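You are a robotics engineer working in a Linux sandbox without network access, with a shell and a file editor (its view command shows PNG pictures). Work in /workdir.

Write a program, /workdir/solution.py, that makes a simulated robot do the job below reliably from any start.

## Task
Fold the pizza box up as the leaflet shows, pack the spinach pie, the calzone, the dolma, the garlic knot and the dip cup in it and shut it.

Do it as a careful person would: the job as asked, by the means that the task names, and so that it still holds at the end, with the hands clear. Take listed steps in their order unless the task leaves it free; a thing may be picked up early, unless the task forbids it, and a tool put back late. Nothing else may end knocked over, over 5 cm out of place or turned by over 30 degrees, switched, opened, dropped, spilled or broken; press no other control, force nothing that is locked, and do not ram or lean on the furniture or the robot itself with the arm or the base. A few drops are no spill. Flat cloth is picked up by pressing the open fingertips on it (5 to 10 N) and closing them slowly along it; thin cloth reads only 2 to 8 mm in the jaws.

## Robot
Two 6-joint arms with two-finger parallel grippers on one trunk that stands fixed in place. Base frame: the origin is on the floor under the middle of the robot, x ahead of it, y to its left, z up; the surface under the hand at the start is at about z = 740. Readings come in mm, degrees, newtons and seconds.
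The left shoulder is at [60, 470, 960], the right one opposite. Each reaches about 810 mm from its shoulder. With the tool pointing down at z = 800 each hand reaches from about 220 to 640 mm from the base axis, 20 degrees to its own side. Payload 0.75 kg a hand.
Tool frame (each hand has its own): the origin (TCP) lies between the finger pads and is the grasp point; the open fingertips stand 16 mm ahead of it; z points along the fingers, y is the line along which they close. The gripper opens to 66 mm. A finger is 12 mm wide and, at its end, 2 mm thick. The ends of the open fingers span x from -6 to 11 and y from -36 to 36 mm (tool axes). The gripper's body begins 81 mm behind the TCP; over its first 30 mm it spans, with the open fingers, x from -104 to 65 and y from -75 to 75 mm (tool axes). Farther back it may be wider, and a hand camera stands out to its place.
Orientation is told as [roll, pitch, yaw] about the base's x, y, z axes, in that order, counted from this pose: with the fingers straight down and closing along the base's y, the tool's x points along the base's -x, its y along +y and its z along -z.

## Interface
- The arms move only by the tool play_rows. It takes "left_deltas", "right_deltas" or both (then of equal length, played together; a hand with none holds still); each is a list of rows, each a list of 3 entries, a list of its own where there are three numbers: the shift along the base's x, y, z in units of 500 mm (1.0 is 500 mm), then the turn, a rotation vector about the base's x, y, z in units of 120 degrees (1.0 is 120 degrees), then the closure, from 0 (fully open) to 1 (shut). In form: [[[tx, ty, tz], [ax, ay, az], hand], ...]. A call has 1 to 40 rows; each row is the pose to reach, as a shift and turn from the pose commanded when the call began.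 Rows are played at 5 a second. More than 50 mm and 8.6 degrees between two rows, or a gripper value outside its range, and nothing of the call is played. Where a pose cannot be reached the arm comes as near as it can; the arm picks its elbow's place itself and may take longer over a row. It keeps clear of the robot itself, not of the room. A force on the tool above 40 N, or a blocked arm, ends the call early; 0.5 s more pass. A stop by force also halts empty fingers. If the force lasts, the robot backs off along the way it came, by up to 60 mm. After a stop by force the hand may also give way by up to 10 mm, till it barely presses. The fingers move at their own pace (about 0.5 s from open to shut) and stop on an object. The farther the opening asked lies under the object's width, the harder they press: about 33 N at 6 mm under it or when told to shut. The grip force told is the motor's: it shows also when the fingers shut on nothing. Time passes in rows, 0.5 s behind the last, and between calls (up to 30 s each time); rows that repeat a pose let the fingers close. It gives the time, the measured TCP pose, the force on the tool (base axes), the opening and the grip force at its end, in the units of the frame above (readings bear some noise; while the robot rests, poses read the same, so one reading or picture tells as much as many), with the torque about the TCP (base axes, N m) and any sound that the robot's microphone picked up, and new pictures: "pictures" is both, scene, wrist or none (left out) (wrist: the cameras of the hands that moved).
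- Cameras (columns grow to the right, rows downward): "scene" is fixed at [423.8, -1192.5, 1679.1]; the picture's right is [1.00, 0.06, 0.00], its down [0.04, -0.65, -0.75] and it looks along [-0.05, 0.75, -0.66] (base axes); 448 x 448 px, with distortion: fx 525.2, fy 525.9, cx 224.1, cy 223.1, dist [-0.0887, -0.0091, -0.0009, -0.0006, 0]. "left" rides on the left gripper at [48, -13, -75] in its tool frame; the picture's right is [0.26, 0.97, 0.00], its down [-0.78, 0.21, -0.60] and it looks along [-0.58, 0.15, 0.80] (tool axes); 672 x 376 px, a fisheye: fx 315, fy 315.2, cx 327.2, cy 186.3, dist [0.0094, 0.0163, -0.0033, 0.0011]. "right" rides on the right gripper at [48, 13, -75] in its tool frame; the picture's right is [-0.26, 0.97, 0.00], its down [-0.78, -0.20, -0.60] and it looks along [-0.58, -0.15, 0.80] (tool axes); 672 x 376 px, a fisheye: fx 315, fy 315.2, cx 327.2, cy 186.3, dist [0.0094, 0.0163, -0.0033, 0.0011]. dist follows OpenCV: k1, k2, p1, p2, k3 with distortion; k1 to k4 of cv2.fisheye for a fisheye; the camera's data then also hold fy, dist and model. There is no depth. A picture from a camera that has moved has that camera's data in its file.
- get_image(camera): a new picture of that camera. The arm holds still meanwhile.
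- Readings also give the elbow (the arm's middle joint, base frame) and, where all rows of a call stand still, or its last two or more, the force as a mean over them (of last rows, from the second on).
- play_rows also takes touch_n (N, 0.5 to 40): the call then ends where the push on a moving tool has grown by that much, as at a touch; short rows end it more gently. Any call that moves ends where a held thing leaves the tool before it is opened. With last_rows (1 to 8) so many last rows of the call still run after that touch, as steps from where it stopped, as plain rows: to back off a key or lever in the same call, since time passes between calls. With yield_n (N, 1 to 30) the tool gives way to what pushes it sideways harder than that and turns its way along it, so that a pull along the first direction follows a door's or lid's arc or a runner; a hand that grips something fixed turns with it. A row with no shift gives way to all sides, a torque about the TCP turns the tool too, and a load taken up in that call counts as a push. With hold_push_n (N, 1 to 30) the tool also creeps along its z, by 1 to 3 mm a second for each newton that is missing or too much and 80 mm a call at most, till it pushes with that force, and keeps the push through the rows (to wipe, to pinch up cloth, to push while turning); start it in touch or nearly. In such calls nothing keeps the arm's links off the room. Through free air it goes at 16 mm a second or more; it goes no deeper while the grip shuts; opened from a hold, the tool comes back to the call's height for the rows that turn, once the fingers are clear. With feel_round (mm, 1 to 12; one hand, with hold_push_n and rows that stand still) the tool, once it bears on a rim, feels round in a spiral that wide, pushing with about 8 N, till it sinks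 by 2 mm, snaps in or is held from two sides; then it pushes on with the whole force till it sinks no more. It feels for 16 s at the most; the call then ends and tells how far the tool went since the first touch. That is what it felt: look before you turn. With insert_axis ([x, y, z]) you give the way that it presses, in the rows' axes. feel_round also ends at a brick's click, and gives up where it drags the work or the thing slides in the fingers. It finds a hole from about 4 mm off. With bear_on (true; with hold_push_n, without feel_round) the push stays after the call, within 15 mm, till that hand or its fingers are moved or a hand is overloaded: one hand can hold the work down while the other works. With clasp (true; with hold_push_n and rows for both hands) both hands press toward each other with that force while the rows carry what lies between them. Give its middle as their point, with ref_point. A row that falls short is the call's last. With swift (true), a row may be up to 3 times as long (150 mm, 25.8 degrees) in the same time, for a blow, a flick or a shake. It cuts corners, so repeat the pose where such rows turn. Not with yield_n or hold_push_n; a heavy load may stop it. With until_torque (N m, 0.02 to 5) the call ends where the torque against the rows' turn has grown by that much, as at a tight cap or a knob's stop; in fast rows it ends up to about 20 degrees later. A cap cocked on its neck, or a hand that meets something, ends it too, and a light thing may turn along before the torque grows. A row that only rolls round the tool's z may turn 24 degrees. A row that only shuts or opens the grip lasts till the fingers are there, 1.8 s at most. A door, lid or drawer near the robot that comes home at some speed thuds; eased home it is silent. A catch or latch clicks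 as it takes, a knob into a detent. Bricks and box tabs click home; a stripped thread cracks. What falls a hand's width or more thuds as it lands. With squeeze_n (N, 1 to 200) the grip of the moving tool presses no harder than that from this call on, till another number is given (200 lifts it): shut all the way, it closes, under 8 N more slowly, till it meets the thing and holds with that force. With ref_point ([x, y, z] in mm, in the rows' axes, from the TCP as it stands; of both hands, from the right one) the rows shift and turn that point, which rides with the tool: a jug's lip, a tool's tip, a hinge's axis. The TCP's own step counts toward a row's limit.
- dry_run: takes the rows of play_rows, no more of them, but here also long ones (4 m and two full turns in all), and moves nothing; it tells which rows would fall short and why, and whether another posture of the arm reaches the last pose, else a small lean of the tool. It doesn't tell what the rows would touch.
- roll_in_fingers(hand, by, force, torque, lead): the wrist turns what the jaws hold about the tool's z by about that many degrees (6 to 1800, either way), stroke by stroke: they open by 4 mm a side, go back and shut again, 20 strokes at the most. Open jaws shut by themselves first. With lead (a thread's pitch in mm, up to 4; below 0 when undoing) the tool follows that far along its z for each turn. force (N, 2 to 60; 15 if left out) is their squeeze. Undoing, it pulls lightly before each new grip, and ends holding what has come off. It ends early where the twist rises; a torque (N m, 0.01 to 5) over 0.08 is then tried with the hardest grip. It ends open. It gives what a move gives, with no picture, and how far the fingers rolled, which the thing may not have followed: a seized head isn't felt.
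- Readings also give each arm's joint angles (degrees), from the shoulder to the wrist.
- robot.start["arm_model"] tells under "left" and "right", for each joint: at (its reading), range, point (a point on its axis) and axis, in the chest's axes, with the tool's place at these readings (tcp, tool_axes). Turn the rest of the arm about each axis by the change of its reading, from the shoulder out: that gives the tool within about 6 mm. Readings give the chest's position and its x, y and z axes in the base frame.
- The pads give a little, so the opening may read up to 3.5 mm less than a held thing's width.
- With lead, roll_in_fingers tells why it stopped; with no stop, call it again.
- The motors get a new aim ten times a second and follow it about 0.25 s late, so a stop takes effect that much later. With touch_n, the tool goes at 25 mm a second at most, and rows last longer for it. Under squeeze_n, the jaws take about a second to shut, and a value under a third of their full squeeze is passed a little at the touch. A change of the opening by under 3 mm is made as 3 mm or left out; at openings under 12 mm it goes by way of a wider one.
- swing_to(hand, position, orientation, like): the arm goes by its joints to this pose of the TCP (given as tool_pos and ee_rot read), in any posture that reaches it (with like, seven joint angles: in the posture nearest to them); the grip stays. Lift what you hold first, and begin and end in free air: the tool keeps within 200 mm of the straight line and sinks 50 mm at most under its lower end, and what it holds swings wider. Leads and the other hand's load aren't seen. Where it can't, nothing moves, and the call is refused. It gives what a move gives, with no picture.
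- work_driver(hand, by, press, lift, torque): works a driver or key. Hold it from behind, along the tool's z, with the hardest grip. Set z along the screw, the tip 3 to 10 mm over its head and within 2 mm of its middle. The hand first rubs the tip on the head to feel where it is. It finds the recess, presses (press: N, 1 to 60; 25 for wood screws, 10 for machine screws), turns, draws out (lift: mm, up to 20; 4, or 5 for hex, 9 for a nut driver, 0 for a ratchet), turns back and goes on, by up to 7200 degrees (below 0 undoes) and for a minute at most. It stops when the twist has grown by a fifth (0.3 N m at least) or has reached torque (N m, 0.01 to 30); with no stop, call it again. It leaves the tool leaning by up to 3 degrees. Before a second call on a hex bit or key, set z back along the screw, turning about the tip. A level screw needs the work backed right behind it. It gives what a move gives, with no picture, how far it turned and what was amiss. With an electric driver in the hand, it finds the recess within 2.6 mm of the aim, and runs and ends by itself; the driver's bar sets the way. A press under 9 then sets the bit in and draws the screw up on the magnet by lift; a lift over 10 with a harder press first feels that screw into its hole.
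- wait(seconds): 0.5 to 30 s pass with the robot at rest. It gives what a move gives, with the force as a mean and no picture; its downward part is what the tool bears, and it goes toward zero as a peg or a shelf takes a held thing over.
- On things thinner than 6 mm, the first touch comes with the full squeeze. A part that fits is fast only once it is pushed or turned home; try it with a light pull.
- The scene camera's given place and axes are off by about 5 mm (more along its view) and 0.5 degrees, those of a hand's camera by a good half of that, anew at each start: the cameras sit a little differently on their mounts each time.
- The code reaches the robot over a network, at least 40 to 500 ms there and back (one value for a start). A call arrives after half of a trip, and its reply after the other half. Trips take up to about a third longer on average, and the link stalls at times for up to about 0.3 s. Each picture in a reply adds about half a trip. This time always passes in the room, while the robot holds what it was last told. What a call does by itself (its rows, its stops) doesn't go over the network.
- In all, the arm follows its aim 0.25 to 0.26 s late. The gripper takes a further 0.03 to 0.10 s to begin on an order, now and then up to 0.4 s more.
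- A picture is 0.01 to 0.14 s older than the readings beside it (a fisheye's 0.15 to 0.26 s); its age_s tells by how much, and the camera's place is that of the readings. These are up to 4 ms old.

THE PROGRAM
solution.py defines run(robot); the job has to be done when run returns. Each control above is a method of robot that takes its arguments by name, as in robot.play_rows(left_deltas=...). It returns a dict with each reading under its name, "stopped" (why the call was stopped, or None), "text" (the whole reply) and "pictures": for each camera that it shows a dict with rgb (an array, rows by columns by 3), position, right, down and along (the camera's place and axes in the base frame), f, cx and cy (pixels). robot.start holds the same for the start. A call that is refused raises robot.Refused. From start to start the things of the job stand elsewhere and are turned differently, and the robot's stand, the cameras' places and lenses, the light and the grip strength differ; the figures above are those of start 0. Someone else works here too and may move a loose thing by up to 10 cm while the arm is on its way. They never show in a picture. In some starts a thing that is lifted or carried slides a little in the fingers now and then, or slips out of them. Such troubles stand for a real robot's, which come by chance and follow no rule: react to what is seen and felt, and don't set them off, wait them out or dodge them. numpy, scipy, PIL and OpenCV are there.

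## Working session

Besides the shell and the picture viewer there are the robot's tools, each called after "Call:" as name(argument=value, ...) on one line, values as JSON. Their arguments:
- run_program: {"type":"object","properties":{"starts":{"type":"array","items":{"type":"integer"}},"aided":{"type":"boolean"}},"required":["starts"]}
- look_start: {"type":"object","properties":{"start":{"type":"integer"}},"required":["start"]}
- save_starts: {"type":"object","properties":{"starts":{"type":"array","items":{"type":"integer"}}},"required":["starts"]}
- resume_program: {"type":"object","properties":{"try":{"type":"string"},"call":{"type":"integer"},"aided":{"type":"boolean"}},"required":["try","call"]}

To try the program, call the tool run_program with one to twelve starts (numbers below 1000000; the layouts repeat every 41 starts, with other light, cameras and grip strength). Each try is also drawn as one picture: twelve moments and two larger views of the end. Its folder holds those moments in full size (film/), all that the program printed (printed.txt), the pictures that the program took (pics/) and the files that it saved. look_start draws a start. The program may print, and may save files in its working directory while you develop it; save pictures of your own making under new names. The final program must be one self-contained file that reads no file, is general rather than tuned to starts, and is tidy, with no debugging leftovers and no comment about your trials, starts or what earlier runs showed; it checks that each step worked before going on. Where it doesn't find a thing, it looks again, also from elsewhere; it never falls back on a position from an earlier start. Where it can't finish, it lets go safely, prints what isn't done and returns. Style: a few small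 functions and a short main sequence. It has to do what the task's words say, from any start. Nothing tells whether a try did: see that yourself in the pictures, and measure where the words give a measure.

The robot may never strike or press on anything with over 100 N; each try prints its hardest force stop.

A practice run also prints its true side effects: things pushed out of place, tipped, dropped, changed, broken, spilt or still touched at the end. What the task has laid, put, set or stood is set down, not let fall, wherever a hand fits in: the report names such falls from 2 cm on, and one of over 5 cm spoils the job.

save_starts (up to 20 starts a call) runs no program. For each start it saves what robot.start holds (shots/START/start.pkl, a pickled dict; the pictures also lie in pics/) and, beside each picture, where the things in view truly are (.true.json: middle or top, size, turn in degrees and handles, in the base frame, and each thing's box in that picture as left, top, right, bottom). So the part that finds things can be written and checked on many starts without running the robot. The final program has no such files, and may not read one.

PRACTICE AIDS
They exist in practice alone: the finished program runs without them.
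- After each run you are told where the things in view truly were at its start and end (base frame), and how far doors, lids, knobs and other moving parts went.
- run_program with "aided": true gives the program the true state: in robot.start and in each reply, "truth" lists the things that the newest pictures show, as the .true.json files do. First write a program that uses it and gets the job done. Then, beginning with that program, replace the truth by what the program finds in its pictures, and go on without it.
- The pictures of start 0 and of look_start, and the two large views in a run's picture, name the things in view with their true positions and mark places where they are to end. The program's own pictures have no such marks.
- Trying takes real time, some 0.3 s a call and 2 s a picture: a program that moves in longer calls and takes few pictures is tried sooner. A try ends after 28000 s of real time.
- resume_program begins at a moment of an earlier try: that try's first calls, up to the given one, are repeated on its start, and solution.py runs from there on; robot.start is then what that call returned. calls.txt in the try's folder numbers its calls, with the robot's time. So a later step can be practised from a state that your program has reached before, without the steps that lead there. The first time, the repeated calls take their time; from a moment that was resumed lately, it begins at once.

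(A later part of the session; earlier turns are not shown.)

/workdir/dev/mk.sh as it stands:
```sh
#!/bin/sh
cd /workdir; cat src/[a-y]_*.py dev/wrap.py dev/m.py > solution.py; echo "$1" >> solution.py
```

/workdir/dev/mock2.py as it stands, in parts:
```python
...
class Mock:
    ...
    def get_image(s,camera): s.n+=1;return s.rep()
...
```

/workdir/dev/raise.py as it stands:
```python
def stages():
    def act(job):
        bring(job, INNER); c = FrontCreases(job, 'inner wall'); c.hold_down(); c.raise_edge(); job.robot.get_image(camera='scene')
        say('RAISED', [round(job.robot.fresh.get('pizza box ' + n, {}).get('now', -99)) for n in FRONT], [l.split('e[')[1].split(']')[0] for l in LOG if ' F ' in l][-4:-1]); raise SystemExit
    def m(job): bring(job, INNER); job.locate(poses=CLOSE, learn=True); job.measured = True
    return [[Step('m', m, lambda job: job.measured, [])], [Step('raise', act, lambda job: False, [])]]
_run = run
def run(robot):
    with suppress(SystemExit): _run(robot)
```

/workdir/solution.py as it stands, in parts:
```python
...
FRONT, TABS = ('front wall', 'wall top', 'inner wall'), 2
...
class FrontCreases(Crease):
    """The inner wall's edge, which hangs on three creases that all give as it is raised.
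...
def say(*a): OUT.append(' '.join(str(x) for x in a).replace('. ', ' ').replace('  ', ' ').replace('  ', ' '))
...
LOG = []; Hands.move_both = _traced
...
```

```bash
cd /workdir; cat src/a_head.py src/b_arm.py src/f_move.py src/g_job.py
```

```text
"""Fold a pizza box from its flat blank, pack five things in it and shut it.

Units are mm, degrees and newtons. All is planned in the table frame: the base frame raised to the table top
and, where the blank's front points to the right, mirrored, so that the front always lies toward +y. The
"front" arm stands on that side, the "rear" arm on the lid's. The box frame has its origin in the middle of the
box's floor, x toward the side that is far from the robot and y toward the front wall.
"""
import re
from collections import namedtuple
from contextlib import suppress
from copy import deepcopy
from itertools import product

import cv2
import numpy as np
from scipy.optimize import linear_sum_assignment
from scipy.spatial.transform import Rotation

X, Y, Z = np.eye(3)
NONE = np.zeros(3)
TABLE = 740 * Z
DOWN = np.diag([-1., 1, -1])    # the tool's axes with the fingers down, closing along y
TIP = np.array([2.5, 0, 16])    # the middle between the fingertips, in the tool frame
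OPEN = 66


class Trouble(Exception):
    """A step cannot go on as planned."""


def unit(v):
    return v / (np.linalg.norm(v, axis=-1, keepdims=True) + 1e-12)


def cos_sin(angle):
    return np.cos(np.radians(angle)), np.sin(np.radians(angle))


def turn(rotvec):
    return cv2.Rodrigues(np.radians(rotvec, dtype=float))[0]


def rotvec(R):
    return Rotation.from_matrix(R).as_rotvec(degrees=True)


def angle_between(Q, R):
    return np.linalg.norm(rotvec(R @ Q.T))


def hand(yaw, lean_x=0, lean_y=0):
    """The tool pointing down, turned by yaw, its upper end then leaned toward +x and +y."""
    return turn([-lean_y, lean_x, 0]) @ turn(yaw * Z) @ DOWN


# ---------------------------------------------------------------- arms

UPPER_ARM, FOREARM, WRIST_TO_TCP = np.array([59.5, 0, 300]), 300, 199.7
GIVE = np.array([.8, .2, .28, .7, .35, 1.])    # how far each joint gives, degrees per N m


class Arm:
    """One arm: its kinematics, where its readings are off, and how it trails its commands."""

    # Errors of the readings: joint zeros, shift of the base, joint flex under weight, camera's shift and turn.
    SPREAD = np.array([3] * 6 + [7] * 3 + [.001, .3, .5, .5, .5, .001] + [4] * 3 + [.3] * 3)

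    def __init__(self, side, mirror, reply):
        self.side, self.name = side, 'left' if side * mirror > 0 else 'right'
        self.flip = np.diag([1., mirror, 1])
        self.shoulder = np.array([60., 470 * side, 220])
        self.error = np.zeros(len(self.SPREAD))
        self.read(reply)
        self.opening = min(self.width, OPEN)
        self.halt()

    def read(self, reply):
        R = Rotation.from_euler('xyz', reply[self.name + '_ee_rot'], degrees=True).as_matrix() @ DOWN
        self.told = self.flip @ (reply[self.name + '_tool_pos'] - TABLE), self.flip @ R @ self.flip
        self.q = self.joints(*self.told)[0]
        self.width, self.posture = reply[self.name + '_width'], reply[self.name + '_joint angles']

    def halt(self):
        """Go on from where the arm has got to. Its command is then only guessed, till it is anchored."""
        self.goal, self.force, self.q_goal, self.heading = self.tip(), NONE, self.q, np.zeros(6)
        self.sent, self.adrift = self.chain(self.q - self.sag(self.q))[:2], True

    def joints(self, tcp, R):
        """The joint angles for a pose, and how far inside its limits the arm stays (negative: outside)."""
        w = tcp - WRIST_TO_TCP * R[:, 2] - self.shoulder
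        upper, crook = np.linalg.norm(UPPER_ARM), np.arctan2(UPPER_ARM[0], UPPER_ARM[2])
        bend = np.arccos(np.clip((w @ w - upper ** 2 - FOREARM ** 2) / (2 * upper * FOREARM), -1, 1))
        lift = np.arctan2(np.hypot(*w[:2]), w[2]) - np.arctan2(FOREARM * np.sin(bend), upper + FOREARM * np.cos(bend))
        q = np.degrees([np.arctan2(w[1], w[0]), lift - crook, bend + crook])
        W = (turn(q[0] * Z) @ turn((q[1] + q[2]) * Y)).T @ R
        q = np.r_[q, np.degrees([np.arctan2(W[1, 2], W[0, 2]), np.arccos(W[2, 2]), np.arctan2(W[2, 1], -W[2, 0])])]
        return q, min(upper + FOREARM - 6 - np.linalg.norm(w), 69.5 - q[1], 125 - q[4], q[4] - 8, 172 - abs(q[5]))

    def chain(self, q):
        """The tool's pose at these joint angles, each joint's axis, and a point on that axis."""
        p, R, axes, points = self.shoulder, np.eye(3), [], []
        for angle, axis, link in zip(q, (Z, Y, Y, Z, Y, Z), (NONE, UPPER_ARM, FOREARM * Z, NONE, NONE, NONE)):
            axes.append(R @ axis)
            points.append(p)
            R = R @ turn(angle * axis)
            p = p + R @ link
        return p + WRIST_TO_TCP * R[:, 2], R, np.array(axes), np.array(points)

    def weight(self, q):
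        """The torque (N m) that the links' weight puts on each joint."""
        _, R, axes, points = self.chain(q)
        middles = np.array([(points[1] + points[2]) / 2, (points[2] + points[3]) / 2, points[3] + 100 * R[:, 2]])
        borne = np.triu(np.tile([7.85, 6.87, 8.83], (3, 1)))[[0, 0, 1, 2, 2, 2]]
        lever = (borne @ middles - borne.sum(1, keepdims=True) * points) / 1000
        return lever[:, 0] * axes[:, 1] - lever[:, 1] * axes[:, 0]

    def sag(self, q):
        return self.weight(q) * [0, .11, .23, .1, .22, 0] + [0, .2, -.2, 0, -.08, 0]

    def true_pose(self, q, error):
        p, R = self.chain(q + error[:6] + error[9:15] * self.weight(q))[:2]
        return p + error[6:9], R

    def tip(self):
        p, R = self.true_pose(self.q, self.error)
        return p + R @ TIP, R

    def solve(self, tip, R):
        """The joint readings with which the fingertips are truly at a pose, and the room left to the limits."""
        q = self.joints(tip - R @ TIP - self.error[6:9], R)[0] - self.error[:6]
        q = q - self.error[9:15] * self.weight(q)
        room = self.joints(tip - R @ TIP - self.error[6:9], R)[1]
        return q, min(room, 69.5 - q[1], 125 - q[4], 172 - abs(q[5]))

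    def aim(self, tip, R, force):
        """The command that, against sag and friction, brings the fingertips to a pose and pushes there."""
        q, room = self.solve(tip, R)
        if room < 0:
            raise Trouble(f'the {self.name} arm does not reach {tip.round()}')
        self.heading, self.q_goal = np.clip(self.heading + (q - self.q_goal) / .08, -1, 1), q
        friction = self.weight(q) * [0, .07, .11, 0, 0, 0] + [.1, .25, .03, .15, .17, .15]
        axes, points = self.chain(q)[2:]
        push = np.cross(axes, tip - points) @ force / 1000
        return self.chain(q + GIVE * push - self.sag(q) + friction * self.heading)[:2]

    def camera(self, view, error):
        p, R = self.true_pose(view.q, error)
        return p + R @ (view.mount[0] + error[15:18]), R @ turn(error[18:]) @ view.mount[1]


class Tripod:
    """What carries the scene camera."""

    SPREAD = np.array([7] * 3 + [.6] * 3)
    name, q, told = 'scene', None, (NONE, np.eye(3))

    def __init__(self, mirror):
        self.flip, self.error = np.diag([1., mirror, 1]), np.zeros(6)

    def camera(self, view, error):
        return view.mount[0] + error[:3], turn(error[3:]) @ view.mount[1]


# ---------------------------------------------------------------- motion

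# A waypoint: the fingertips' place, the tool's axes, the opening (None: as it is) and the force to push with.
Way = namedtuple('Way', 'tip R opening force', defaults=(None, NONE))


def above(way, rise):
    return Way(way.tip + rise * Z, way.R)


def by_finger(point, R, side, opening, force=NONE):
    """The waypoint that puts the inner tip of one finger, the one toward `side`, on a point."""
    corner = [np.clip(-100 * R[2, 0], -6, 6), np.sign(R[:, 1] @ side) * opening / 2, 0]
    return Way(point - R @ corner, R, opening, force)


def between(start, end, count):
    """`count` even steps from one pose to another."""
    twist = rotvec(end[1] @ start[1].T)
    return [(start[0] + (end[0] - start[0]) * k, turn(twist * k) @ start[1]) for k in np.arange(1, count + 1) / count]


def steps_needed(start, end, mm, degrees):
    return int(max(np.linalg.norm(end[0] - start[0]) / mm, angle_between(start[1], end[1]) / degrees) + .9999)


class Hands:
    """Moves the arms by waypoints given in one frame."""

    def __init__(self, job, frame=(NONE, np.eye(3))):
        self.job, self.robot, self.arms, (self.origin, self.axes) = job, job.robot, job.arms, frame

    def outward(self, tip, R):
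        return self.origin + self.axes @ tip, self.axes @ R

    def inward(self, tip, R):
        return self.axes.T @ (tip - self.origin), self.axes.T @ R

    def goal(self, arm):
        return Way(*self.inward(*arm.goal), None, self.axes.T @ arm.force)

    def miss(self, arm):
        """How far the fingertips are from where they were sent."""
        return self.axes.T @ (arm.tip()[0] - arm.goal[0])

    def note(self, reply):
        for arm in self.arms:
            arm.read(reply)
        self.job.clicks += (reply.get('heard') or '').count('click')
        return reply

    def wait(self, seconds):
        self.note(self.robot.wait(seconds=seconds))

    def anchor(self, arm):
        """Rows count from the last command: make that known by giving it as an absolute pose, in free air."""
        p, R = arm.flip @ arm.sent[0] + TABLE, Rotation.from_matrix(arm.flip @ arm.sent[1] @ arm.flip @ DOWN)
        with suppress(self.robot.Refused):    # then it is tried again at the next halt
            self.note(self.robot.swing_to(hand=arm.name, position=p.tolist(), like=list(arm.posture),
                                          orientation=R.as_euler('xyz', degrees=True).tolist()))
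            arm.adrift = False

    def play(self, rows, carrying=False, **options):
        """Play rows of (TCP, axes, opening) for each arm, in as many calls as it takes."""
        while True:
            fine = {arm: [] for arm in rows}
            for row in zip(*rows.values()):
                last = [done[-1] if done else arm.sent for arm, done in fine.items()]
                count = max(1, *(steps_needed(a, b, 48, 8.4) for a, b in zip(last, row)))
                for done, a, b in zip(fine.values(), last, row):
                    done += [(*pose, b[2]) for pose in between(a, b, count)]
            total = len(next(iter(fine.values())))
            played, call = min(total, 40), dict(options, **({'pictures': 'none'} if total > 40 else {}))
            for arm, done in fine.items():
                call[arm.name + '_deltas'] = [
                    [(arm.flip @ (p - arm.sent[0]) / 500).tolist(),
                     (rotvec(arm.flip @ R @ arm.sent[1].T @ arm.flip) / 120).tolist(), float(1 - opening / OPEN)]
                    for p, R, opening in done[:played]]
                arm.sent = done[played - 1][:2]
            reply = self.note(self.robot.play_rows(**call))
            for arm in rows:
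                arm.adrift |= f'{arm.name} hand out of reach' in reply['text']
            if 'left the tool' in (reply['stopped'] or '') and not carrying:
                played = min(int(re.search(r'row (\d+)', reply['stopped'])[1]), total - 1)
                for arm in self.arms:    # any stop resets the commands of both hands
                    fine.setdefault(arm, [(*arm.sent, arm.opening)] * total)
                    arm.sent, arm.adrift = arm.told, True
            elif reply['stopped']:
                for arm in self.arms:
                    arm.halt()
                raise Trouble(reply['stopped'])
            if played == total:
                return reply
            rows = {arm: done[played:] for arm, done in fine.items()}

    def move_both(self, plans, step=25, twist=6, hold=0, **options):
        """Take each arm through its waypoints, in rows of at most `step` mm and `twist` degrees."""
        rows = {arm: [] for arm in plans}
        for ways in zip(*plans.values()):
            ends = [(*self.outward(way.tip, way.R), self.axes @ way.force) for way in ways]
            count = max(1, *(steps_needed(arm.goal, end, step, twist) for arm, end in zip(plans, ends)),
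                        *(int(np.linalg.norm(end[2] - arm.force) / 3 + .999) for arm, end in zip(plans, ends)))
            for arm, way, end in zip(plans, ways, ends):
                if way.opening is not None:
                    arm.opening = np.clip(way.opening, 0, OPEN)
                poses, forces = between(arm.goal, end, count), np.linspace(arm.force, end[2], count + 1)[1:]
                rows[arm] += [(*arm.aim(*pose, force), arm.opening) for pose, force in zip(poses, forces)]
                arm.goal, arm.force = end[:2], end[2]
        return self.play({arm: done + done[-1:] * hold for arm, done in rows.items()}, **options)

    def move(self, arm, *ways, **options):
        return self.move_both({arm: ways}, **options)

    def move_against(self, arm, holder, *ways, **options):
        """Move one arm while the other, which holds the box down, takes up a share of its push."""
        grip = self.goal(holder)
        holds = [grip._replace(force=grip.force * Z - .55 * way.force * (X + Y)) for way in ways]
        return self.move_both({arm: ways, holder: holds}, **options)

    def leaned(self, arm, tip, R):
        """R, leaned toward the arm's shoulder as far as the reach asks."""
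        p, Q = self.outward(tip, R)
        axis = unit(np.cross(Z, arm.shoulder - p))
        for angle in range(50):
            if arm.solve(p, turn(angle * axis) @ Q)[1] > 2:
                return self.axes.T @ turn(angle * axis) @ Q
        return R

    def is_clear(self, way):
        """Whether the open hand at a waypoint keeps off what stands behind the box."""
        return self.job.backdrop.around(hand_points(Way(*self.outward(way.tip, way.R), OPEN))) > 20

    def held_back(self, arm, tip, R, limit):
        """A waypoint within reach, and no further from the robot than x = `limit`."""
        tip = tip - max(self.outward(tip, R)[0][0] - limit, 0) * self.axes[0]
        return Way(tip, self.leaned(arm, tip, R))

    def swing(self, arm, start, end, limit):
        """Waypoints of a swing by the joints, at an even climb, that goes no further out than x = `limit`."""
        start, end = (self.held_back(arm, way.tip, way.R, limit) for way in (start, end))
        first, last = (arm.joints(p - R @ TIP, R)[0] for p, R in (self.outward(*way[:2]) for way in (start, end)))
        count, ways = int(max(abs(last - first).max() / 6, np.linalg.norm(end.tip - start.tip) / 35)) + 1, [start]
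        for k in np.arange(1, count + 1) / count:
            p, R = arm.chain(first + (last - first) * k)[:2]
            tip, R = self.inward(p + R @ TIP, R)
            tip[2] = start.tip[2] + (end.tip[2] - start.tip[2]) * k
            ways.append(self.held_back(arm, tip, R, limit))
        return ways

    def travel(self, arm, way, *onward, height=85, **options):
        """Ease off, rise to `height`, swing over clear of the backdrop, come down at a waypoint and go onward."""
        here, ways = self.goal(arm), []
        if arm.force.any():
            ways += [Way(here.tip + rise * Z, here.R) for rise in (0, 2, 6, 12)]
        start, end = (self.held_back(arm, np.r_[w.tip[:2], max(w.tip[2], height)], w.R, np.inf) for w in (here, way))
        if here.tip[2] < height - 12:
            ways.append(start)
        if arm.adrift:
            self.move(arm, *ways, start)
            self.anchor(arm)
            ways = []
        for limit in range(750, 340, -25):
            swing = self.swing(arm, start, end, limit)
            if height < CARRY or all(map(self.is_clear, swing)):
                break
        for step in [*swing, end]:
            if steps_needed((ways or [here])[-1], step, 1, 1) > 1:
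                ways.append(step._replace(opening=way.opening))
        reply = self.move(arm, *ways, way, *onward, step=35, twist=7.5, **options)
        if (arm.adrift or np.linalg.norm(self.miss(arm)) > 14) and 'out of reach' not in reply['text']:
            self.anchor(arm)
        return reply


# ---------------------------------------------------------------- looking

# Poses from which the front hand looks, as (x, y, z, yaw, lean toward x, lean toward y); the rear one mirrors them.
ASIDE = (330, 420, 240, 0, 25, 0)
SURVEY = ((340, 170, 240, 0, 25, 0), (420, 200, 220, -150, -15, 0), (400, 330, 220, -90, 0, -15),
          (380, 300, 220, 70, 0, 15), ASIDE)
SURVEY_AGAIN = ((300, 300, 240, 30, 15, 0), (440, 420, 220, -120, -10, -10), (430, 460, 220, 20, 10, 10), ASIDE)
# These are counted from the middle of the blank.
MIDDLE = -80 * Y
LOOKOUT = (0, 250, 170, -90, 0, -10)
CLOSE = ((-60, 200, 90, 0, -10, 25), (20, 140, 110, 30, -30, 10), (0, 110, 100, 90, 0, 25), (0, 50, 120, -90, 0, 35),
         (40, 170, 110, -160, 10, 10), (90, 200, 100, -90, 10, 15), (-80, 210, 100, -60, -20, 10), LOOKOUT)
INSIDE = ((0, 60, 160, -90, 0, 35), LOOKOUT)
ASKEW = ((-70, 170, 170, -50, 0, 10), (60, 200, 170, -130, 0, 0), LOOKOUT)
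WIDE, NARROW = (45, 35, 25, 16, 10, 6, 4, 3, 3), (20, 14, 9, 6, 4, 3, 3)    # how far edges are sought, round by round


class Job:
    """The robot, and what it knows of the box, the foods and the table."""

    def __init__(self, robot, reply, mirror):
        self.robot = robot
        self.arms = self.front, self.rear = Arm(1, mirror, reply), Arm(-1, mirror, reply)
        self.scene, self.mirror = Tripod(mirror), mirror
        self.gauge = Gauge([*self.arms, self.scene])
        self.box, self.foods = Box(), {}
        self.ground, self.edge = MAP[..., 0] > 150, 0
        self.backdrop = Backdrop(self.ground)
        self.bent = {}    # how far each crease has been bent at the most
        self.felt = set()    # creases that the fingers know to be folded
        self.measured, self.pressed, self.clicks = False, False, 0
        self.fallen = set()    # foods that have slipped from the fingers and were not set down since
        self.drawn = set()    # foods that have been drawn aside to make room for a grip
        self.barred = []    # grips that an arm has fallen short of, as (food, arm, the tool's axes)

    @property
    def table(self):
        return Hands(self)

    @property
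    def hands(self):
        return Hands(self, self.box.frame())

    def stand(self, hands, arm, pose, about=NONE, **options):
        x, y, z, yaw, lean_x, lean_y = pose
        tip, R = about + [x, arm.side * y, z], hand(arm.side * yaw, lean_x, arm.side * lean_y)
        for limit in range(650, 340, -15):
            if hands.is_clear(way := hands.held_back(arm, tip, R, limit)):
                break
        return hands.travel(arm, way._replace(opening=OPEN), height=self.box.height() + 36, **options)

    def pictures(self, poses, about_box=False):
        """Views of both hands from these poses, and the scene camera's."""
        hands, about = (self.hands, MIDDLE) if about_box else (self.table, NONE)
        order = sorted(self.arms, key=lambda arm: arm.force[2] < -1)
        if len(poses) > 1:
            for arm in order:
                self.stand(hands, arm, poses[-1], about)
        views = [View(self.stand(hands, arm, pose, about, hold=2, pictures='wrist')['pictures'][arm.name], arm)
                 for arm in order for pose in poses]
        return views + [self.scene_view()]

    def scene_view(self):
        return View(self.robot.get_image(camera='scene')['pictures']['scene'], self.scene)

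    def confirm_box(self):
        if misfit(self.box, [self.scene_view()]) > .04:
            raise Trouble('the box has been moved')

    def contents(self):
        return {name: pose for name, pose in self.foods.items() if in_box(self.box, name, pose, 15)}

    def move_box(self, box):
        """Take over a new state of the box; the foods in it have gone along."""
        (before, Q), (origin, R), turned = self.box.frame(), box.frame(), box.pose[2] - self.box.pose[2]
        for name, (x, y, yaw) in self.contents().items():
            self.foods[name] = np.r_[(origin + R @ Q.T @ ([x, y, 0] - before))[:2], yaw + turned]
        self.box = box

    def fit_box(self, views, changed=(), yaws=(), learn=False):
        """Fit the box to the views, after a search over these yaws if any; tells whether it fits well."""
        box = deepcopy(self.box)
        if len(yaws):
            box.pose = search(box, views, yaws)
        for name in [name for name in changed if name not in self.felt]:
            scan_crease(box, name, views)
        doubt = {name: 8 if name in changed else 2 if abs(angle) > 3 else .2 for name, angle in box.angle.items()}
        if 'inner wall' in self.felt:
            doubt.update({'wall top': .2, 'inner wall': .2})
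        support, knowledge = self.gauge.fit(box, views, doubt, WIDE if len(yaws) else NARROW)
        if support.sum() < 35 * len(views) or misfit(box, views) > .02:
            return False
        self.move_box(box)
        if learn:
            self.gauge.learn(*knowledge)
        return True

    def locate(self, changed=(), poses=(LOOKOUT,), learn=False):
        """Find where the box lies now and how the named creases stand."""
        for poses, about_box in ((poses, True), (ASKEW, True), (SURVEY, False)):
            views = self.pictures(poses, about_box)
            around = self.box.pose[2] + np.arange(-40, 41, 4)
            if (self.fit_box(views, changed, learn=learn) or self.fit_box(views, changed, around, learn)
                    or self.fit_box(views, [name for name in CREASES if name not in self.felt], around)):
                break
        else:
            raise Trouble('the box is not to be seen')
        if gone := [name for name, pose in self.foods.items() if is_gone(name, pose, views)]:
            self.seek_foods(gone)

    def seek_foods(self, names, views=()):
        """Find the named foods, in these views or else in new ones."""
        missing, views = set(names), list(views)
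        known = {name: pose for name, pose in self.contents().items() if name not in names}
        for poses in ([()] if views else []) + [SURVEY, SURVEY_AGAIN]:
            views = (self.pictures(poses) if poses else []) + views
            if poses is SURVEY and self.felt:
                views += self.pictures(INSIDE, about_box=True)
            for name, (pose, score) in find_foods(views, self.box, known, self.ground).items():
                hard_to_see = name in self.fallen or poses is SURVEY_AGAIN or in_box(self.box, name, pose, 20)
                if score > (FAINT if name in missing and hard_to_see else LIKE):
                    self.foods[name] = pose
                    missing.discard(name)
            if not missing:
                return
        raise Trouble('not to be seen: ' + ', '.join(missing))

    def chart_ground(self, views):
        """Note where the table top shows, or lies under the blank or a food, and where its near edge is."""
        ground = charted(self.box.faces() + [footprint(*food) for food in self.foods.items()])
        ground[sum(sample(view.table, view.project(MAP)) for view in views) > .9] = 1
        ground = cv2.morphologyEx(ground, cv2.MORPH_OPEN, np.ones((3, 3)))
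        ground = cv2.morphologyEx(ground, cv2.MORPH_CLOSE, np.ones((11, 11)), borderValue=0) > 0
        self.edge = np.median(MAP[ground.argmax(0), 0, 0][abs(MAP[0, :, 1]) < 450])
        self.ground = ground & (MAP[..., 0] >= self.edge)
        self.backdrop = Backdrop(self.ground)


def survey(robot, reply, mirror=1):
    """Look over the table: find the blank and the foods, and take the measure of arms and cameras."""
    job, views = Job(robot, reply, mirror), []
    for poses in (SURVEY, SURVEY_AGAIN):
        views += job.pictures(poses)
        if poses is SURVEY:
            for arm in job.arms:
                job.gauge.sight_fingers([view for view in views if view.carrier is arm])
        if job.fit_box(views, yaws=range(-180, 180, 5), learn=True):
            break
    else:
        raise Trouble('the blank is not to be seen')
    if abs(job.box.pose[2]) > 90 and mirror > 0:
        return survey(robot, robot.wait(seconds=.5), -1)
    job.seek_foods(KINDS, views)
    job.chart_ground(views)
    return job
```

```bash
cd /workdir; sh dev/mk.sh ""; cat dev/raise.py >> solution.py; tail -3 solution.py; ls runs | tail -8; grep -h RAISED runs/098_*/out.txt
```

```text
_run = run
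def run(robot):
    with suppress(SystemExit): _run(robot)
096_start7
097_start7
098_start20
098_start21
098_start23
098_start28
098_start3
098_start7
RAISED [1, 15, -1] ['-3.6 -0.7 -0.9', ' 0 2.5 -0.6', '-0.1 0.6 -0.1']
RAISED [0, 16, 1] ['-3.9 -1.3 -1.1', ' 0 2.3 -0.7', '-0.4 -3.2 1.2']
RAISED [0, 10, -2] ['-3.5 -2.4 -1.3', '0.1 2.2 1.3', '-0.3 0.1 2.8']
RAISED [0, 13, 1] ['-2.2 -0.3 -0.9', '-0.1 2.4 -0.2', '-0.4 -1.7 1.2']
RAISED [0, 15, 0] ['-2.7 -0.3 -1.3', ' 0.3 2.1 -0.5', '-0 -2.3 1.1']
RAISED [0, 15, 0] ['-5.5 -1.8 -2.6', ' 0.2 1.9 -0.4', '-0 -2.1 1.4']
```

Call:
run_program(starts=[7,21,20,23,28,3], aided=true)

```text
start 7: the program ran to its end; ended at 374 s after 134 calls; force stops 0; side effects: side box is still touched; picture: runs/099_start7/film.png
truly, at the start (base frame, mm): pizza box middle [329.0, -4.0, 741.0], turned -159.0 degrees; spinach pie middle [297.0, 339.0, 751.0], turned -12.0 degrees; pizza box inside top [329.0, -6.0, 743.0], turned -159.0 degrees; calzone middle [447.0, 321.0, 751.0], turned 36.0 degrees; dolma middle [236.0, -330.0, 750.0], turned -56.0 degrees; garlic knot middle [285.0, -485.0, 751.0], turned 79.0 degrees; dip cup middle [531.0, 201.0, 752.0], turned -20.0 degrees; pizza box back wall middle [373.0, -117.0, 741.0], turned to -0.0 degrees (shut 90.0, open 0.0); pizza box right back ear middle [264.0, -159.0, 741.0], turned to 0.0 degrees (shut 90.0, open 0.0); pizza box lid middle [414.0, -226.0, 741.0], turned to 0.0 degrees (shut 90.0, open 0.0); pizza box right side middle [220.0, -46.0, 741.0], turned to 0.0 degrees (shut 90.0, open 0.0); pizza box right lid wing middle [316.0, -267.0, 741.0], turned to 0.0 degrees (shut 90.0, open 0.0); pizza box left back ear middle [480.0, -75.0, 741.0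], turned to 0.0 degrees (shut 90.0, open 0.0); pizza box left lid wing middle [515.0, -190.0, 741.0], turned to 0.0 degrees (shut 90.0, open 0.0); pizza box left side middle [437.0, 38.0, 741.0], turned to 0.0 degrees (shut 90.0, open 0.0); pizza box wall top middle [275.0, 135.0, 741.0], turned to -0.0 degrees (shut 90.0, open 0.0)
truly, at the end (base frame, mm): pizza box middle [355.0, 139.0, 741.0], turned -179.0 degrees; spinach pie middle [405.0, 465.0, 751.0], turned -3.0 degrees; pizza box inside top [355.0, 137.0, 743.0], turned -179.0 degrees; calzone middle [324.0, 466.0, 751.0], turned -179.0 degrees; dolma middle [400.0, -433.0, 750.0], turned -89.0 degrees; garlic knot middle [285.0, -485.0, 751.0], turned 79.0 degrees; dip cup middle [514.0, 450.0, 752.0], turned -79.0 degrees; pizza box inner wall middle [351.0, 314.0, 750.0], turned to -1.0 degrees (shut 90.0, open 0.0); pizza box back wall middle [358.0, 18.0, 741.0], turned to 0.1 degrees (shut 90.0, open 0.0); pizza box wall top middle [352.0, 288.0, 743.0], turned to 16.9 degrees (shut 90.0, open 0.0); pizza box front wall middle [352.0, 260.0, 741.0], turned to -0.0 degrees (shut 90.0, open 0.0); pizza box left side middle [471.0, 142.0, 742.0], turned to 0.2 degrees (shut 90.0, open 0.0); pizza box right side middle [239.0, 136.0, 742.0], turned to 0.2 degrees (shut 90.0, open 0.0); pizza box left back ear middle [474.0, 21.0, 742.0], turned to 0.1 degrees (shut 90.0, open 0.0); pizza box right back ear middle [242.0, 15.0, 742.0], turned to 0.1 degrees (shut 90.0, open 0.0); pizza box right front ear middle [236.0, 259.0, 742.0], turned to 0.0 degrees (shut 90.0, open 0.0)
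truly, parts that move: pizza box back wall turns from 90 (shut) to 0 (open) degrees: -0 at the start, -0 to 0.1 on the way, 0.1 at the end; pizza box right back ear turns from 90 (shut) to 0 (open) degrees: 0 at the start, 0 to 0.1 on the way, 0.1 at the end; pizza box lid turns from 90 (shut) to 0 (open) degrees: 0 at the start, -0.1 to 0 on the way, -0.1 at the end; pizza box right side turns from 90 (shut) to 0 (open) degrees: 0 at the start, 0 to 0.2 on the way, 0.2 at the end; pizza box right lid wing turns from 90 (shut) to 0 (open) degrees: 0 at the start, 0 to 0.3 on the way, 0.2 at the end; pizza box left back ear turns from 90 (shut) to 0 (open) degrees: 0 at the start, 0 to 0.1 on the way, 0.1 at the end; pizza box left lid wing turns from 90 (shut) to 0 (open) degrees: 0 at the start, 0 to 0.9 on the way, 0.9 at the end; pizza box left side turns from 90 (shut) to 0 (open) degrees: 0 at the start, 0 to 0.2 on the way, 0.2 at the end

start 21: the program ran to its end; ended at 468 s after 170 calls; force stops 0; side effects: side box is still touched; picture: runs/099_start21/film.png
truly, at the start (base frame, mm): pizza box middle [402.0, -59.0, 741.0], turned 12.0 degrees; spinach pie middle [604.0, 326.0, 751.0], turned 136.0 degrees; pizza box inside top [401.0, -58.0, 743.0], turned 12.0 degrees; calzone middle [451.0, 350.0, 751.0], turned -53.0 degrees; dolma middle [287.0, -296.0, 750.0], turned 47.0 degrees; garlic knot middle [240.0, -199.0, 751.0], turned 43.0 degrees; dip cup middle [331.0, 458.0, 752.0], turned -72.0 degrees; pizza box left side middle [288.0, -84.0, 741.0], turned to 0.0 degrees (shut 90.0, open 0.0); pizza box left back ear middle [262.0, 34.0, 741.0], turned to 0.0 degrees (shut 90.0, open 0.0); pizza box left front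 ear middle [314.0, -204.0, 741.0], turned to -0.0 degrees (shut 90.0, open 0.0); pizza box lid middle [351.0, 173.0, 741.0], turned to 0.0 degrees (shut 90.0, open 0.0); pizza box right lid wing middle [454.0, 199.0, 741.0], turned to 0.0 degrees (shut 90.0, open 0.0); pizza box lid flap middle [327.0, 281.0, 741.0], turned to 0.0 degrees (shut 90.0, open 0.0); pizza box back wall middle [376.0, 59.0, 741.0], turned to -0.0 degrees (shut 90.0, open 0.0); pizza box front wall middle [428.0, -178.0, 741.0], turned to -0.0 degrees (shut 90.0, open 0.0); pizza box wall top middle [434.0, -205.0, 741.0], turned to -0.0 degrees (shut 90.0, open 0.0)
truly, at the end (base frame, mm): pizza box middle [353.0, -134.0, 741.0], turned 1.0 degrees; spinach pie middle [604.0, 326.0, 751.0], turned 136.0 degrees; pizza box inside top [353.0, -132.0, 743.0], turned 1.0 degrees; calzone middle [399.0, 401.0, 751.0], turned 92.0 degrees; dolma middle [397.0, -450.0, 750.0], turned 91.0 degrees; garlic knot middle [334.0, -449.0, 751.0], turned -135.0 degrees; pizza box inner wall middle [355.0, -309.0, 750.0], turned to 0.3 degrees (shut 90.0, open 0.0); pizza box back wall middle [351.0, -13.0, 741.0], turned to 0.1 degrees (shut 90.0, open 0.0); pizza box wall top middle [355.0, -283.0, 743.0], turned to 14.7 degrees (shut 90.0, open 0.0); pizza box front wall middle [355.0, -255.0, 742.0], turned to 0.2 degrees (shut 90.0, open 0.0); pizza box left side middle [237.0, -135.0, 742.0], turned to 0.1 degrees (shut 90.0, open 0.0); pizza box left back ear middle [236.0, -15.0, 742.0], turned to 0.1 degrees (shut 90.0, open 0.0); pizza box right side middle [469.0, -132.0, 741.0], turned to 0.1 degrees (shut 90.0, open 0.0); pizza box right back ear middle [467.0, -12.0, 742.0], turned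 to 0.1 degrees (shut 90.0, open 0.0); pizza box left front ear middle [239.0, -258.0, 742.0], turned to 0.0 degrees (shut 90.0, open 0.0); pizza box right front ear middle [471.0, -255.0, 742.0], turned to 0.0 degrees (shut 90.0, open 0.0)
truly, parts that move: pizza box left side turns from 90 (shut) to 0 (open) degrees: 0 at the start, 0 to 0.1 on the way, 0.1 at the end; pizza box left back ear turns from 90 (shut) to 0 (open) degrees: 0 at the start, 0 to 0.1 on the way, 0.1 at the end; pizza box left front ear turns from 90 (shut) to 0 (open) degrees: -0 at the start, -0 to -0 on the way, 0 at the end; pizza box lid turns from 90 (shut) to 0 (open) degrees: 0 at the start, -0.1 to 0 on the way, -0.1 at the end; pizza box right lid wing turns from 90 (shut) to 0 (open) degrees: 0 at the start, 0 to 0.3 on the way, 0.3 at the end; pizza box lid flap turns from 90 (shut) to 0 (open) degrees: 0 at the start, 0 to 0.2 on the way, 0.2 at the end; pizza box back wall turns from 90 (shut) to 0 (open) degrees: -0 at the start, -0 to 0.1 on the way, 0.1 at the end; pizza box front wall turns from 90 (shut) to 0 (open) degrees: -0 at the start, -0 to 8 on the way, 0.2 at the end

start 20: the program ran to its end; ended at 401 s after 137 calls; force stops 0; side effects: side box is still touched; picture: runs/099_start20/film.png
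truly, at the start (base frame, mm): pizza box middle [352.0, 89.0, 741.0], turned 168.0 degrees; spinach pie middle [237.0, 382.0, 751.0], turned 140.0 degrees; pizza box inside top [351.0, 88.0, 743.0], turned 168.0 degrees; calzone middle [571.0, 422.0, 751.0], turned 2.0 degrees; dolma middle [272.0, -393.0, 750.0], turned 149.0 degrees; garlic knot middle [373.0, -367.0, 751.0], turned 60.0 degrees; dip cup middle [582.0, 212.0, 752.0], turned -93.0 degrees; pizza box inner wall middle [388.0, 262.0, 741.0], turned to 0.0 degrees (shut 90.0, open 0.0); pizza box wall top middle [382.0, 235.0, 741.0], turned to -0.0 degrees (shut 90.0, open 0.0); pizza box front wall middle [377.0, 208.0, 741.0], turned to -0.0 degrees (shut 90.0, open 0.0); pizza box left front ear middle [490.0, 186.0, 741.0], turned to -0.0 degrees (shut 90.0, open 0.0); pizza box lid middle [303.0, -143.0, 741.0], turned to 0.0 degrees (shut 90.0, open 0.0); pizza box back wall middle [327.0, -29.0, 741.0], turned to -0.0 degrees (shut 90.0, open 0.0); pizza box right front ear middle [263.0, 233.0, 741.0], turned to -0.0 degrees (shut 90.0, open 0.0); pizza box right lid wing middle [199.0, -125.0, 741.0], turned to 0.0 degrees (shut 90.0, open 0.0); pizza box right back ear middle [214.0, -5.0, 741.0], turned to 0.0 degrees (shut 90.0, open 0.0)
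truly, at the end (base frame, mm): pizza box middle [362.0, 135.0, 741.0], turned 178.0 degrees; spinach pie middle [307.0, 464.0, 751.0], turned -180.0 degrees; pizza box inside top [362.0, 133.0, 743.0], turned 178.0 degrees; calzone middle [398.0, 464.0, 751.0], turned 1.0 degrees; dolma middle [272.0, -393.0, 750.0], turned 149.0 degrees; garlic knot middle [373.0, -367.0, 751.0], turned 60.0 degrees; dip cup middle [500.0, 449.0, 752.0], turned -63.0 degrees; pizza box inner wall middle [367.0, 309.0, 754.0], turned to 1.1 degrees (shut 90.0, open 0.0); pizza box back wall middle [359.0, 14.0, 741.0], turned to 0.1 degrees (shut 90.0, open 0.0); pizza box wall top middle [367.0, 284.0, 743.0], turned to 21.9 degrees (shut 90.0, open 0.0); pizza box front wall middle [366.0, 256.0, 742.0], turned to 0.6 degrees (shut 90.0, open 0.0); pizza box left side middle [478.0, 132.0, 742.0], turned to 0.1 degrees (shut 90.0, open 0.0); pizza box right side middle [246.0, 138.0, 742.0], turned to 0.2 degrees (shut 90.0, open 0.0); pizza box left back ear middle [475.0, 11.0, 742.0], turned to 0.1 degrees (shut 90.0, open 0.0); pizza box right back ear middle [243.0, 18.0, 742.0], turned to 0.1 degrees (shut 90.0, open 0.0); pizza box right front ear middle [250.0, 261.0, 742.0], turned to 0.0 degrees (shut 90.0, open 0.0)
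truly, parts that move: pizza box inner wall turns from 90 (shut) to 0 (open) degrees: 0 at the start, 0 to 16.1 on the way, 1.1 at the end; pizza box wall top turns from 90 (shut) to 0 (open) degrees: -0 at the start, -0 to 51.6 on the way, 21.9 at the end; pizza box front wall turns from 90 (shut) to 0 (open) degrees: -0 at the start, -0 to 8.5 on the way, 0.6 at the end; pizza box left front ear turns from 90 (shut) to 0 (open) degrees: -0 at the start, -0 to -0 on the way, 0 at the end; pizza box lid turns from 90 (shut) to 0 (open) degrees: 0 at the start, -0.1 to 0 on the way, -0.1 at the end; pizza box back wall turns from 90 (shut) to 0 (open) degrees: -0 at the start, -0 to 0.1 on the way, 0.1 at the end; pizza box right front ear turns from 90 (shut) to 0 (open) degrees: -0 at the start, -0 to -0 on the way, 0 at the end; pizza box right lid wing turns from 90 (shut) to 0 (open) degrees: 0 at the start, 0 to 0.6 on the way, 0.6 at the end

start 23: the program ran to its end; ended at 313 s after 107 calls; force stops 0; side effects: side box is still touched; picture: runs/099_start23/film.png
truly, at the start (base frame, mm): pizza box middle [337.0, 52.0, 741.0], turned 178.0 degrees; spinach pie middle [243.0, 362.0, 751.0], turned 65.0 degrees; pizza box inside top [337.0, 50.0, 743.0], turned 178.0 degrees; calzone middle [375.0, 367.0, 751.0], turned -30.0 degrees; dolma middle [483.0, -364.0, 750.0], turned 101.0 degrees; garlic knot middle [281.0, -408.0, 751.0], turned -11.0 degrees; dip cup middle [580.0, 348.0, 752.0], turned -110.0 degrees; pizza box back wall middle [334.0, -69.0, 741.0], turned to -0.0 degrees (shut 90.0, open 0.0); pizza box lid middle [330.0, -185.0, 741.0], turned to 0.0 degrees (shut 90.0, open 0.0); pizza box left back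 ear middle [450.0, -72.0, 741.0], turned to 0.0 degrees (shut 90.0, open 0.0); pizza box right back ear middle [218.0, -66.0, 741.0], turned to 0.0 degrees (shut 90.0, open 0.0); pizza box inner wall middle [342.0, 228.0, 741.0], turned to 0.0 degrees (shut 90.0, open 0.0); pizza box left lid wing middle [437.0, -192.0, 741.0], turned to 0.0 degrees (shut 90.0, open 0.0); pizza box wall top middle [341.0, 201.0, 741.0], turned to -0.0 degrees (shut 90.0, open 0.0); pizza box right lid wing middle [224.0, -186.0, 741.0], turned to 0.0 degrees (shut 90.0, open 0.0); pizza box front wall middle [341.0, 173.0, 741.0], turned to -0.0 degrees (shut 90.0, open 0.0)
truly, at the end (base frame, mm): pizza box middle [365.0, 131.0, 741.0], turned -180.0 degrees; spinach pie middle [326.0, 468.0, 751.0], turned 180.0 degrees; pizza box inside top [365.0, 129.0, 743.0], turned -180.0 degrees; calzone middle [405.0, 469.0, 751.0], turned 0.0 degrees; dolma middle [483.0, -364.0, 750.0], turned 101.0 degrees; garlic knot middle [281.0, -408.0, 751.0], turned -11.0 degrees; dip cup middle [502.0, 455.0, 752.0], turned -109.0 degrees; pizza box inner wall middle [365.0, 307.0, 747.0], turned to -0.7 degrees (shut 90.0, open 0.0); pizza box back wall middle [365.0, 9.0, 741.0], turned to 0.1 degrees (shut 90.0, open 0.0); pizza box wall top middle [365.0, 280.0, 742.0], turned to 11.2 degrees (shut 90.0, open 0.0); pizza box front wall middle [365.0, 252.0, 742.0], turned to 0.1 degrees (shut 90.0, open 0.0); pizza box right side middle [249.0, 130.0, 742.0], turned to 0.1 degrees (shut 90.0, open 0.0); pizza box left side middle [481.0, 131.0, 742.0], turned to 0.1 degrees (shut 90.0, open 0.0); pizza box right back ear middle [249.0, 10.0, 742.0], turned to 0.1 degrees (shut 90.0,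 open 0.0); pizza box left back ear middle [481.0, 10.0, 742.0], turned to 0.1 degrees (shut 90.0, open 0.0); pizza box right front ear middle [249.0, 253.0, 742.0], turned to 0.0 degrees (shut 90.0, open 0.0)
truly, parts that move: pizza box back wall turns from 90 (shut) to 0 (open) degrees: -0 at the start, -0 to 0.1 on the way, 0.1 at the end; pizza box lid turns from 90 (shut) to 0 (open) degrees: 0 at the start, -0.1 to 0 on the way, -0.1 at the end; pizza box left back ear turns from 90 (shut) to 0 (open) degrees: 0 at the start, 0 to 0.1 on the way, 0.1 at the end; pizza box right back ear turns from 90 (shut) to 0 (open) degrees: 0 at the start, 0 to 0.1 on the way, 0.1 at the end; pizza box inner wall turns from 90 (shut) to 0 (open) degrees: 0 at the start, -0.7 to 12.5 on the way, -0.7 at the end; pizza box left lid wing turns from 90 (shut) to 0 (open) degrees: 0 at the start, 0 to 0.2 on the way, 0.2 at the end; pizza box wall top turns from 90 (shut) to 0 (open) degrees: -0 at the start, -0 to 13.3 on the way, 11.2 at the end; pizza box right lid wing turns from 90 (shut) to 0 (open) degrees: 0 at the start, 0 to 0.3 on the way, 0.3 at the end

start 28: the program ran to its end; ended at 320 s after 122 calls; force stops 0; side effects: side box is still touched; picture: runs/099_start28/film.png
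truly, at the start (base frame, mm): pizza box middle [322.0, 146.0, 741.0], turned -170.0 degrees; spinach pie middle [336.0, 447.0, 751.0], turned -128.0 degrees; pizza box inside top [322.0, 144.0, 743.0], turned -170.0 degrees; calzone middle [476.0, 452.0, 751.0], turned -85.0 degrees; dolma middle [254.0, -352.0, 750.0], turned 119.0 degrees; garlic knot middle [506.0, -232.0, 751.0], turned 76.0 degrees; dip cup middle [505.0, 256.0, 752.0], turned 21.0 degrees; pizza box right back ear middle [229.0, 7.0, 741.0], turned to 0.0 degrees (shut 90.0, open 0.0); pizza box back wall middle [343.0, 27.0, 741.0], turned to -0.0 degrees (shut 90.0, open 0.0); pizza box right lid wing middle [260.0, -109.0, 741.0], turned to 0.0 degrees (shut 90.0, open 0.0); pizza box lid middle [364.0, -87.0, 741.0], turned to 0.0 degrees (shut 90.0, open 0.0); pizza box right side middle [208.0, 126.0, 741.0], turned to 0.0 degrees (shut 90.0, open 0.0); pizza box left back ear middle [458.0, 48.0, 741.0], turned to 0.0 degrees (shut 90.0, open 0.0); pizza box left front ear middle [415.0, 287.0, 741.0], turned to -0.0 degrees (shut 90.0, open 0.0); pizza box left lid wing middle [469.0, -72.0, 741.0], turned to 0.0 degrees (shut 90.0, open 0.0); pizza box wall top middle [296.0, 293.0, 741.0], turned to -0.0 degrees (shut 90.0, open 0.0)
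truly, at the end (base frame, mm): pizza box middle [358.0, 140.0, 741.0], turned 180.0 degrees; spinach pie middle [336.0, 447.0, 751.0], turned -128.0 degrees; pizza box inside top [358.0, 138.0, 743.0], turned 180.0 degrees; calzone middle [476.0, 452.0, 751.0], turned -85.0 degrees; dolma middle [408.0, -385.0, 750.0], turned 0.0 degrees; garlic knot middle [488.0, -373.0, 751.0], turned 46.0 degrees; dip cup middle [404.0, 451.0, 752.0], turned 56.0 degrees; pizza box inner wall middle [359.0, 314.0, 753.0], turned to 1.4 degrees (shut 90.0, open 0.0); pizza box back wall middle [358.0, 19.0, 741.0], turned to 0.1 degrees (shut 90.0, open 0.0); pizza box wall top middle [359.0, 289.0, 743.0], turned to 19.6 degrees (shut 90.0, open 0.0); pizza box front wall middle [358.0, 261.0, 742.0], turned to 0.5 degrees (shut 90.0, open 0.0); pizza box right side middle [242.0, 140.0, 742.0], turned to 0.2 degrees (shut 90.0, open 0.0); pizza box right back ear middle [242.0, 20.0, 742.0], turned to 0.1 degrees (shut 90.0, open 0.0); pizza box left side middle [474.0, 140.0, 742.0], turned to 0.1 degrees (shut 90.0, open 0.0); pizza box left back ear middle [474.0, 19.0, 742.0], turned to 0.1 degrees (shut 90.0, open 0.0); pizza box right front ear middle [242.0, 263.0, 742.0], turned to 0.0 degrees (shut 90.0, open 0.0)
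truly, parts that move: pizza box right back ear turns from 90 (shut) to 0 (open) degrees: 0 at the start, 0 to 0.1 on the way, 0.1 at the end; pizza box back wall turns from 90 (shut) to 0 (open) degrees: -0 at the start, -0 to 0.1 on the way, 0.1 at the end; pizza box right lid wing turns from 90 (shut) to 0 (open) degrees: 0 at the start, 0 to 0.2 on the way, 0.2 at the end; pizza box lid turns from 90 (shut) to 0 (open) degrees: 0 at the start, -0.1 to 0 on the way, -0.1 at the end; pizza box right side turns from 90 (shut) to 0 (open) degrees: 0 at the start, 0 to 0.2 on the way, 0.2 at the end; pizza box left back ear turns from 90 (shut) to 0 (open) degrees: 0 at the start, 0 to 0.1 on the way, 0.1 at the end; pizza box left front ear turns from 90 (shut) to 0 (open) degrees: -0 at the start, -0 to -0 on the way, 0 at the end; pizza box left lid wing turns from 90 (shut) to 0 (open) degrees: 0 at the start, 0 to 0.3 on the way, 0.3 at the end

start 3: the program ran to its end; ended at 420 s after 150 calls; force stops 0; side effects: side box is still touched; picture: runs/099_start3/film.png
truly, at the start (base frame, mm): pizza box middle [338.0, 74.0, 741.0], turned 153.0 degrees; spinach pie middle [271.0, 463.0, 751.0], turned 150.0 degrees; pizza box inside top [337.0, 72.0, 743.0], turned 153.0 degrees; calzone middle [409.0, 364.0, 751.0], turned -114.0 degrees; dolma middle [362.0, -304.0, 750.0], turned 98.0 degrees; garlic knot middle [426.0, -322.0, 751.0], turned -26.0 degrees; dip cup middle [232.0, 301.0, 752.0], turned 157.0 degrees; pizza box left back ear middle [385.0, -87.0, 741.0], turned to 0.0 degrees (shut 90.0, open 0.0); pizza box back wall middle [282.0, -34.0, 741.0], turned to -0.0 degrees (shut 90.0, open 0.0); pizza box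 left lid wing middle [322.0, -189.0, 741.0], turned to 0.0 degrees (shut 90.0, open 0.0); pizza box lid middle [229.0, -137.0, 741.0], turned to 0.0 degrees (shut 90.0, open 0.0); pizza box left side middle [441.0, 20.0, 741.0], turned to 0.0 degrees (shut 90.0, open 0.0); pizza box right back ear middle [180.0, 20.0, 741.0], turned to 0.0 degrees (shut 90.0, open 0.0); pizza box right lid wing middle [133.0, -91.0, 741.0], turned to 0.0 degrees (shut 90.0, open 0.0); pizza box inner wall middle [420.0, 230.0, 741.0], turned to 0.0 degrees (shut 90.0, open 0.0); pizza box right side middle [235.0, 127.0, 741.0], turned to 0.0 degrees (shut 90.0, open 0.0)
truly, at the end (base frame, mm): pizza box middle [359.0, 133.0, 741.0], turned 179.0 degrees; spinach pie middle [271.0, 463.0, 751.0], turned 150.0 degrees; pizza box inside top [359.0, 131.0, 743.0], turned 179.0 degrees; calzone middle [404.0, 465.0, 751.0], turned 91.0 degrees; dolma middle [403.0, -451.0, 750.0], turned -1.0 degrees; garlic knot middle [402.0, -369.0, 751.0], turned 35.0 degrees; dip cup middle [338.0, 511.0, 752.0], turned -23.0 degrees; pizza box inner wall middle [360.0, 306.0, 755.0], turned to 1.4 degrees (shut 90.0, open 0.0); pizza box back wall middle [357.0, 11.0, 742.0], turned to 0.2 degrees (shut 90.0, open 0.0); pizza box wall top middle [360.0, 281.0, 743.0], turned to 22.9 degrees (shut 90.0, open 0.0); pizza box front wall middle [360.0, 254.0, 742.0], turned to 0.6 degrees (shut 90.0, open 0.0); pizza box right side middle [242.0, 134.0, 741.0], turned to 0.1 degrees (shut 90.0, open 0.0); pizza box left side middle [475.0, 131.0, 742.0], turned to 0.1 degrees (shut 90.0, open 0.0); pizza box right back ear middle [241.0, 13.0, 742.0], turned to 0.1 degrees (shut 90.0, open 0.0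); pizza box left back ear middle [473.0, 11.0, 742.0], turned to 0.1 degrees (shut 90.0, open 0.0); pizza box right front ear middle [244.0, 256.0, 742.0], turned to 0.0 degrees (shut 90.0, open 0.0)
truly, parts that move: pizza box left back ear turns from 90 (shut) to 0 (open) degrees: 0 at the start, 0 to 0.1 on the way, 0.1 at the end; pizza box back wall turns from 90 (shut) to 0 (open) degrees: -0 at the start, -0 to 0.2 on the way, 0.2 at the end; pizza box left lid wing turns from 90 (shut) to 0 (open) degrees: 0 at the start, 0 to 0.2 on the way, 0.2 at the end; pizza box lid turns from 90 (shut) to 0 (open) degrees: 0 at the start, -0.2 to 0 on the way, -0.2 at the end; pizza box left side turns from 90 (shut) to 0 (open) degrees: 0 at the start, 0 to 0.1 on the way, 0.1 at the end; pizza box right back ear turns from 90 (shut) to 0 (open) degrees: 0 at the start, 0 to 0.1 on the way, 0.1 at the end; pizza box right lid wing turns from 90 (shut) to 0 (open) degrees: 0 at the start, 0 to 0.2 on the way, 0.2 at the end; pizza box inner wall turns from 90 (shut) to 0 (open) degrees: 0 at the start, 0 to 16.5 on the way, 1.4 at the end
```

```bash
cd /workdir; grep -h "RAISED\|SLIP" runs/099_*/out.txt; for s in 23 20 21; do echo $s; grep " F " runs/099_start$s/log.txt | tail -7; done
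```

```text
RAISED [1, 22, 1] ['-3.8 -1.9 -1 ', ' 0.1 2.2 -0.8', '-0.5 -1.7 -0.1']
RAISED [0, 15, 0] ['-3.9 -1.7 -1.1', ' 0.4 1.7 -0.1', ' -7.8 -11.4 0.3']
RAISED [0, 11, -1] ['-2.9 -2.5 -1 ', '-0.2 2.2 0 ', ' -4.8 -10.5 1.8']
RAISED [0, 20, 1] ['-2.6 -0.7 -0.9', '-0.3 2.1 -0.2', ' -4.4 -11 1.4']
RAISED [1, 23, 1] ['-2.5 -0.2 -1.2', '0.4 1.7 0.2', '-0.2 -4.1 0.9']
RAISED [0, 17, -1] ['-6.6 -1.3 -2 ', '-0.2 1.4 0.7', '-5.7 -8.9 1.4']
23
100 F [ -0 175 24.] e[0.7 1.1 2.8] F[0 0 0.] w58.0 
101 F [ -0 175 12.] e[0.7 2.2 1.3] F[0 0 0.] w58.0 
102 F [ -0 175 4.] e[-2.2 3.5 -1.4] F[ 0 0 -7.] w58.0 
103 F [ -0 169 4.] e[-2.9 -2.5 -1 ] F[ -0 -14 -4.] w59.8 
104 F [ -3 156 40.] e[-0.2 2.2 0 ] F[-0 -9 -1.] w59.4 
105 F [ -3 137 56.] e[ -4.8 -10.5 1.8] F[-0 -8 -5.] w58.0 
106 F [ -3 176 51.] e[ 0.2 -0.6 0.4] F[0 0 0.] w58.0 
20
130 F [ 0 175 24.] e[-0.4 -0.1 0.7] F[0 0 0.] w58.1 
131 F [ 0 175 12.] e[-0 -0.5 0.7] F[0 0 0.] w58.1 
132 F [ 0 175 4.] e[-3.3 0.5 -1.2] F[ 0 0 -7.] w57.8 
133 F [ -0 169 4.] e[-3.8 -1.9 -1 ] F[ 0 -14 -4.] w59.8 
134 F [ -4 157 40.] e[ 0.1 2.2 -0.8] F[ 0 -9 -1.] w59.5 
135 F [ -4 137 56.] e[-0.5 -1.7 -0.1] F[ 0 -8 -5.] w58.5 
136 F [ -4 176 51.] e[ 0.3 -0.7 -0.2] F[0 0 0.] w58.1 
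21
163 F [ -0 175 24.] e[-1.1 0.1 5 ] F[0 0 0.] w58.0 
164 F [ -0 175 12.] e[-1.2 -0.1 3.5] F[0 0 0.] w58.0 
165 F [ -0 175 4.] e[-3.7 0.4 -1.4] F[ 0 0 -7.] w58.0 
166 F [ -0 169 4.] e[-3.9 -1.7 -1.1] F[ -0 -14 -4.] w59.9 
167 F [ -4 157 40.] e[ 0.4 1.7 -0.1] F[ 0 -9 -1.] w59.4 
168 F [ -4 137 56.] e[ -7.8 -11.4 0.3] F[-0 -8 -5.] w58.0 
169 F [ -4 177 50.] e[-0.9 -1.9 0.7] F[0 0 0.] w58.0 
```

```bash
cd /workdir; sh dev/mk.sh "LAST=4"; cat >> solution.py <<'E'
_re = FrontCreases.raise_edge
def _raise(c):
    _re(c); c.job.robot.get_image(camera='scene'); say('RAISED', [round(c.job.robot.fresh.get('pizza box ' + n, {}).get('now', -99)) for n in FRONT], [l.split('e[')[1].split(']')[0] for l in LOG if ' F ' in l][-3:-1])
FrontCreases.raise_edge = _raise
E
```

```text
(no output)
```

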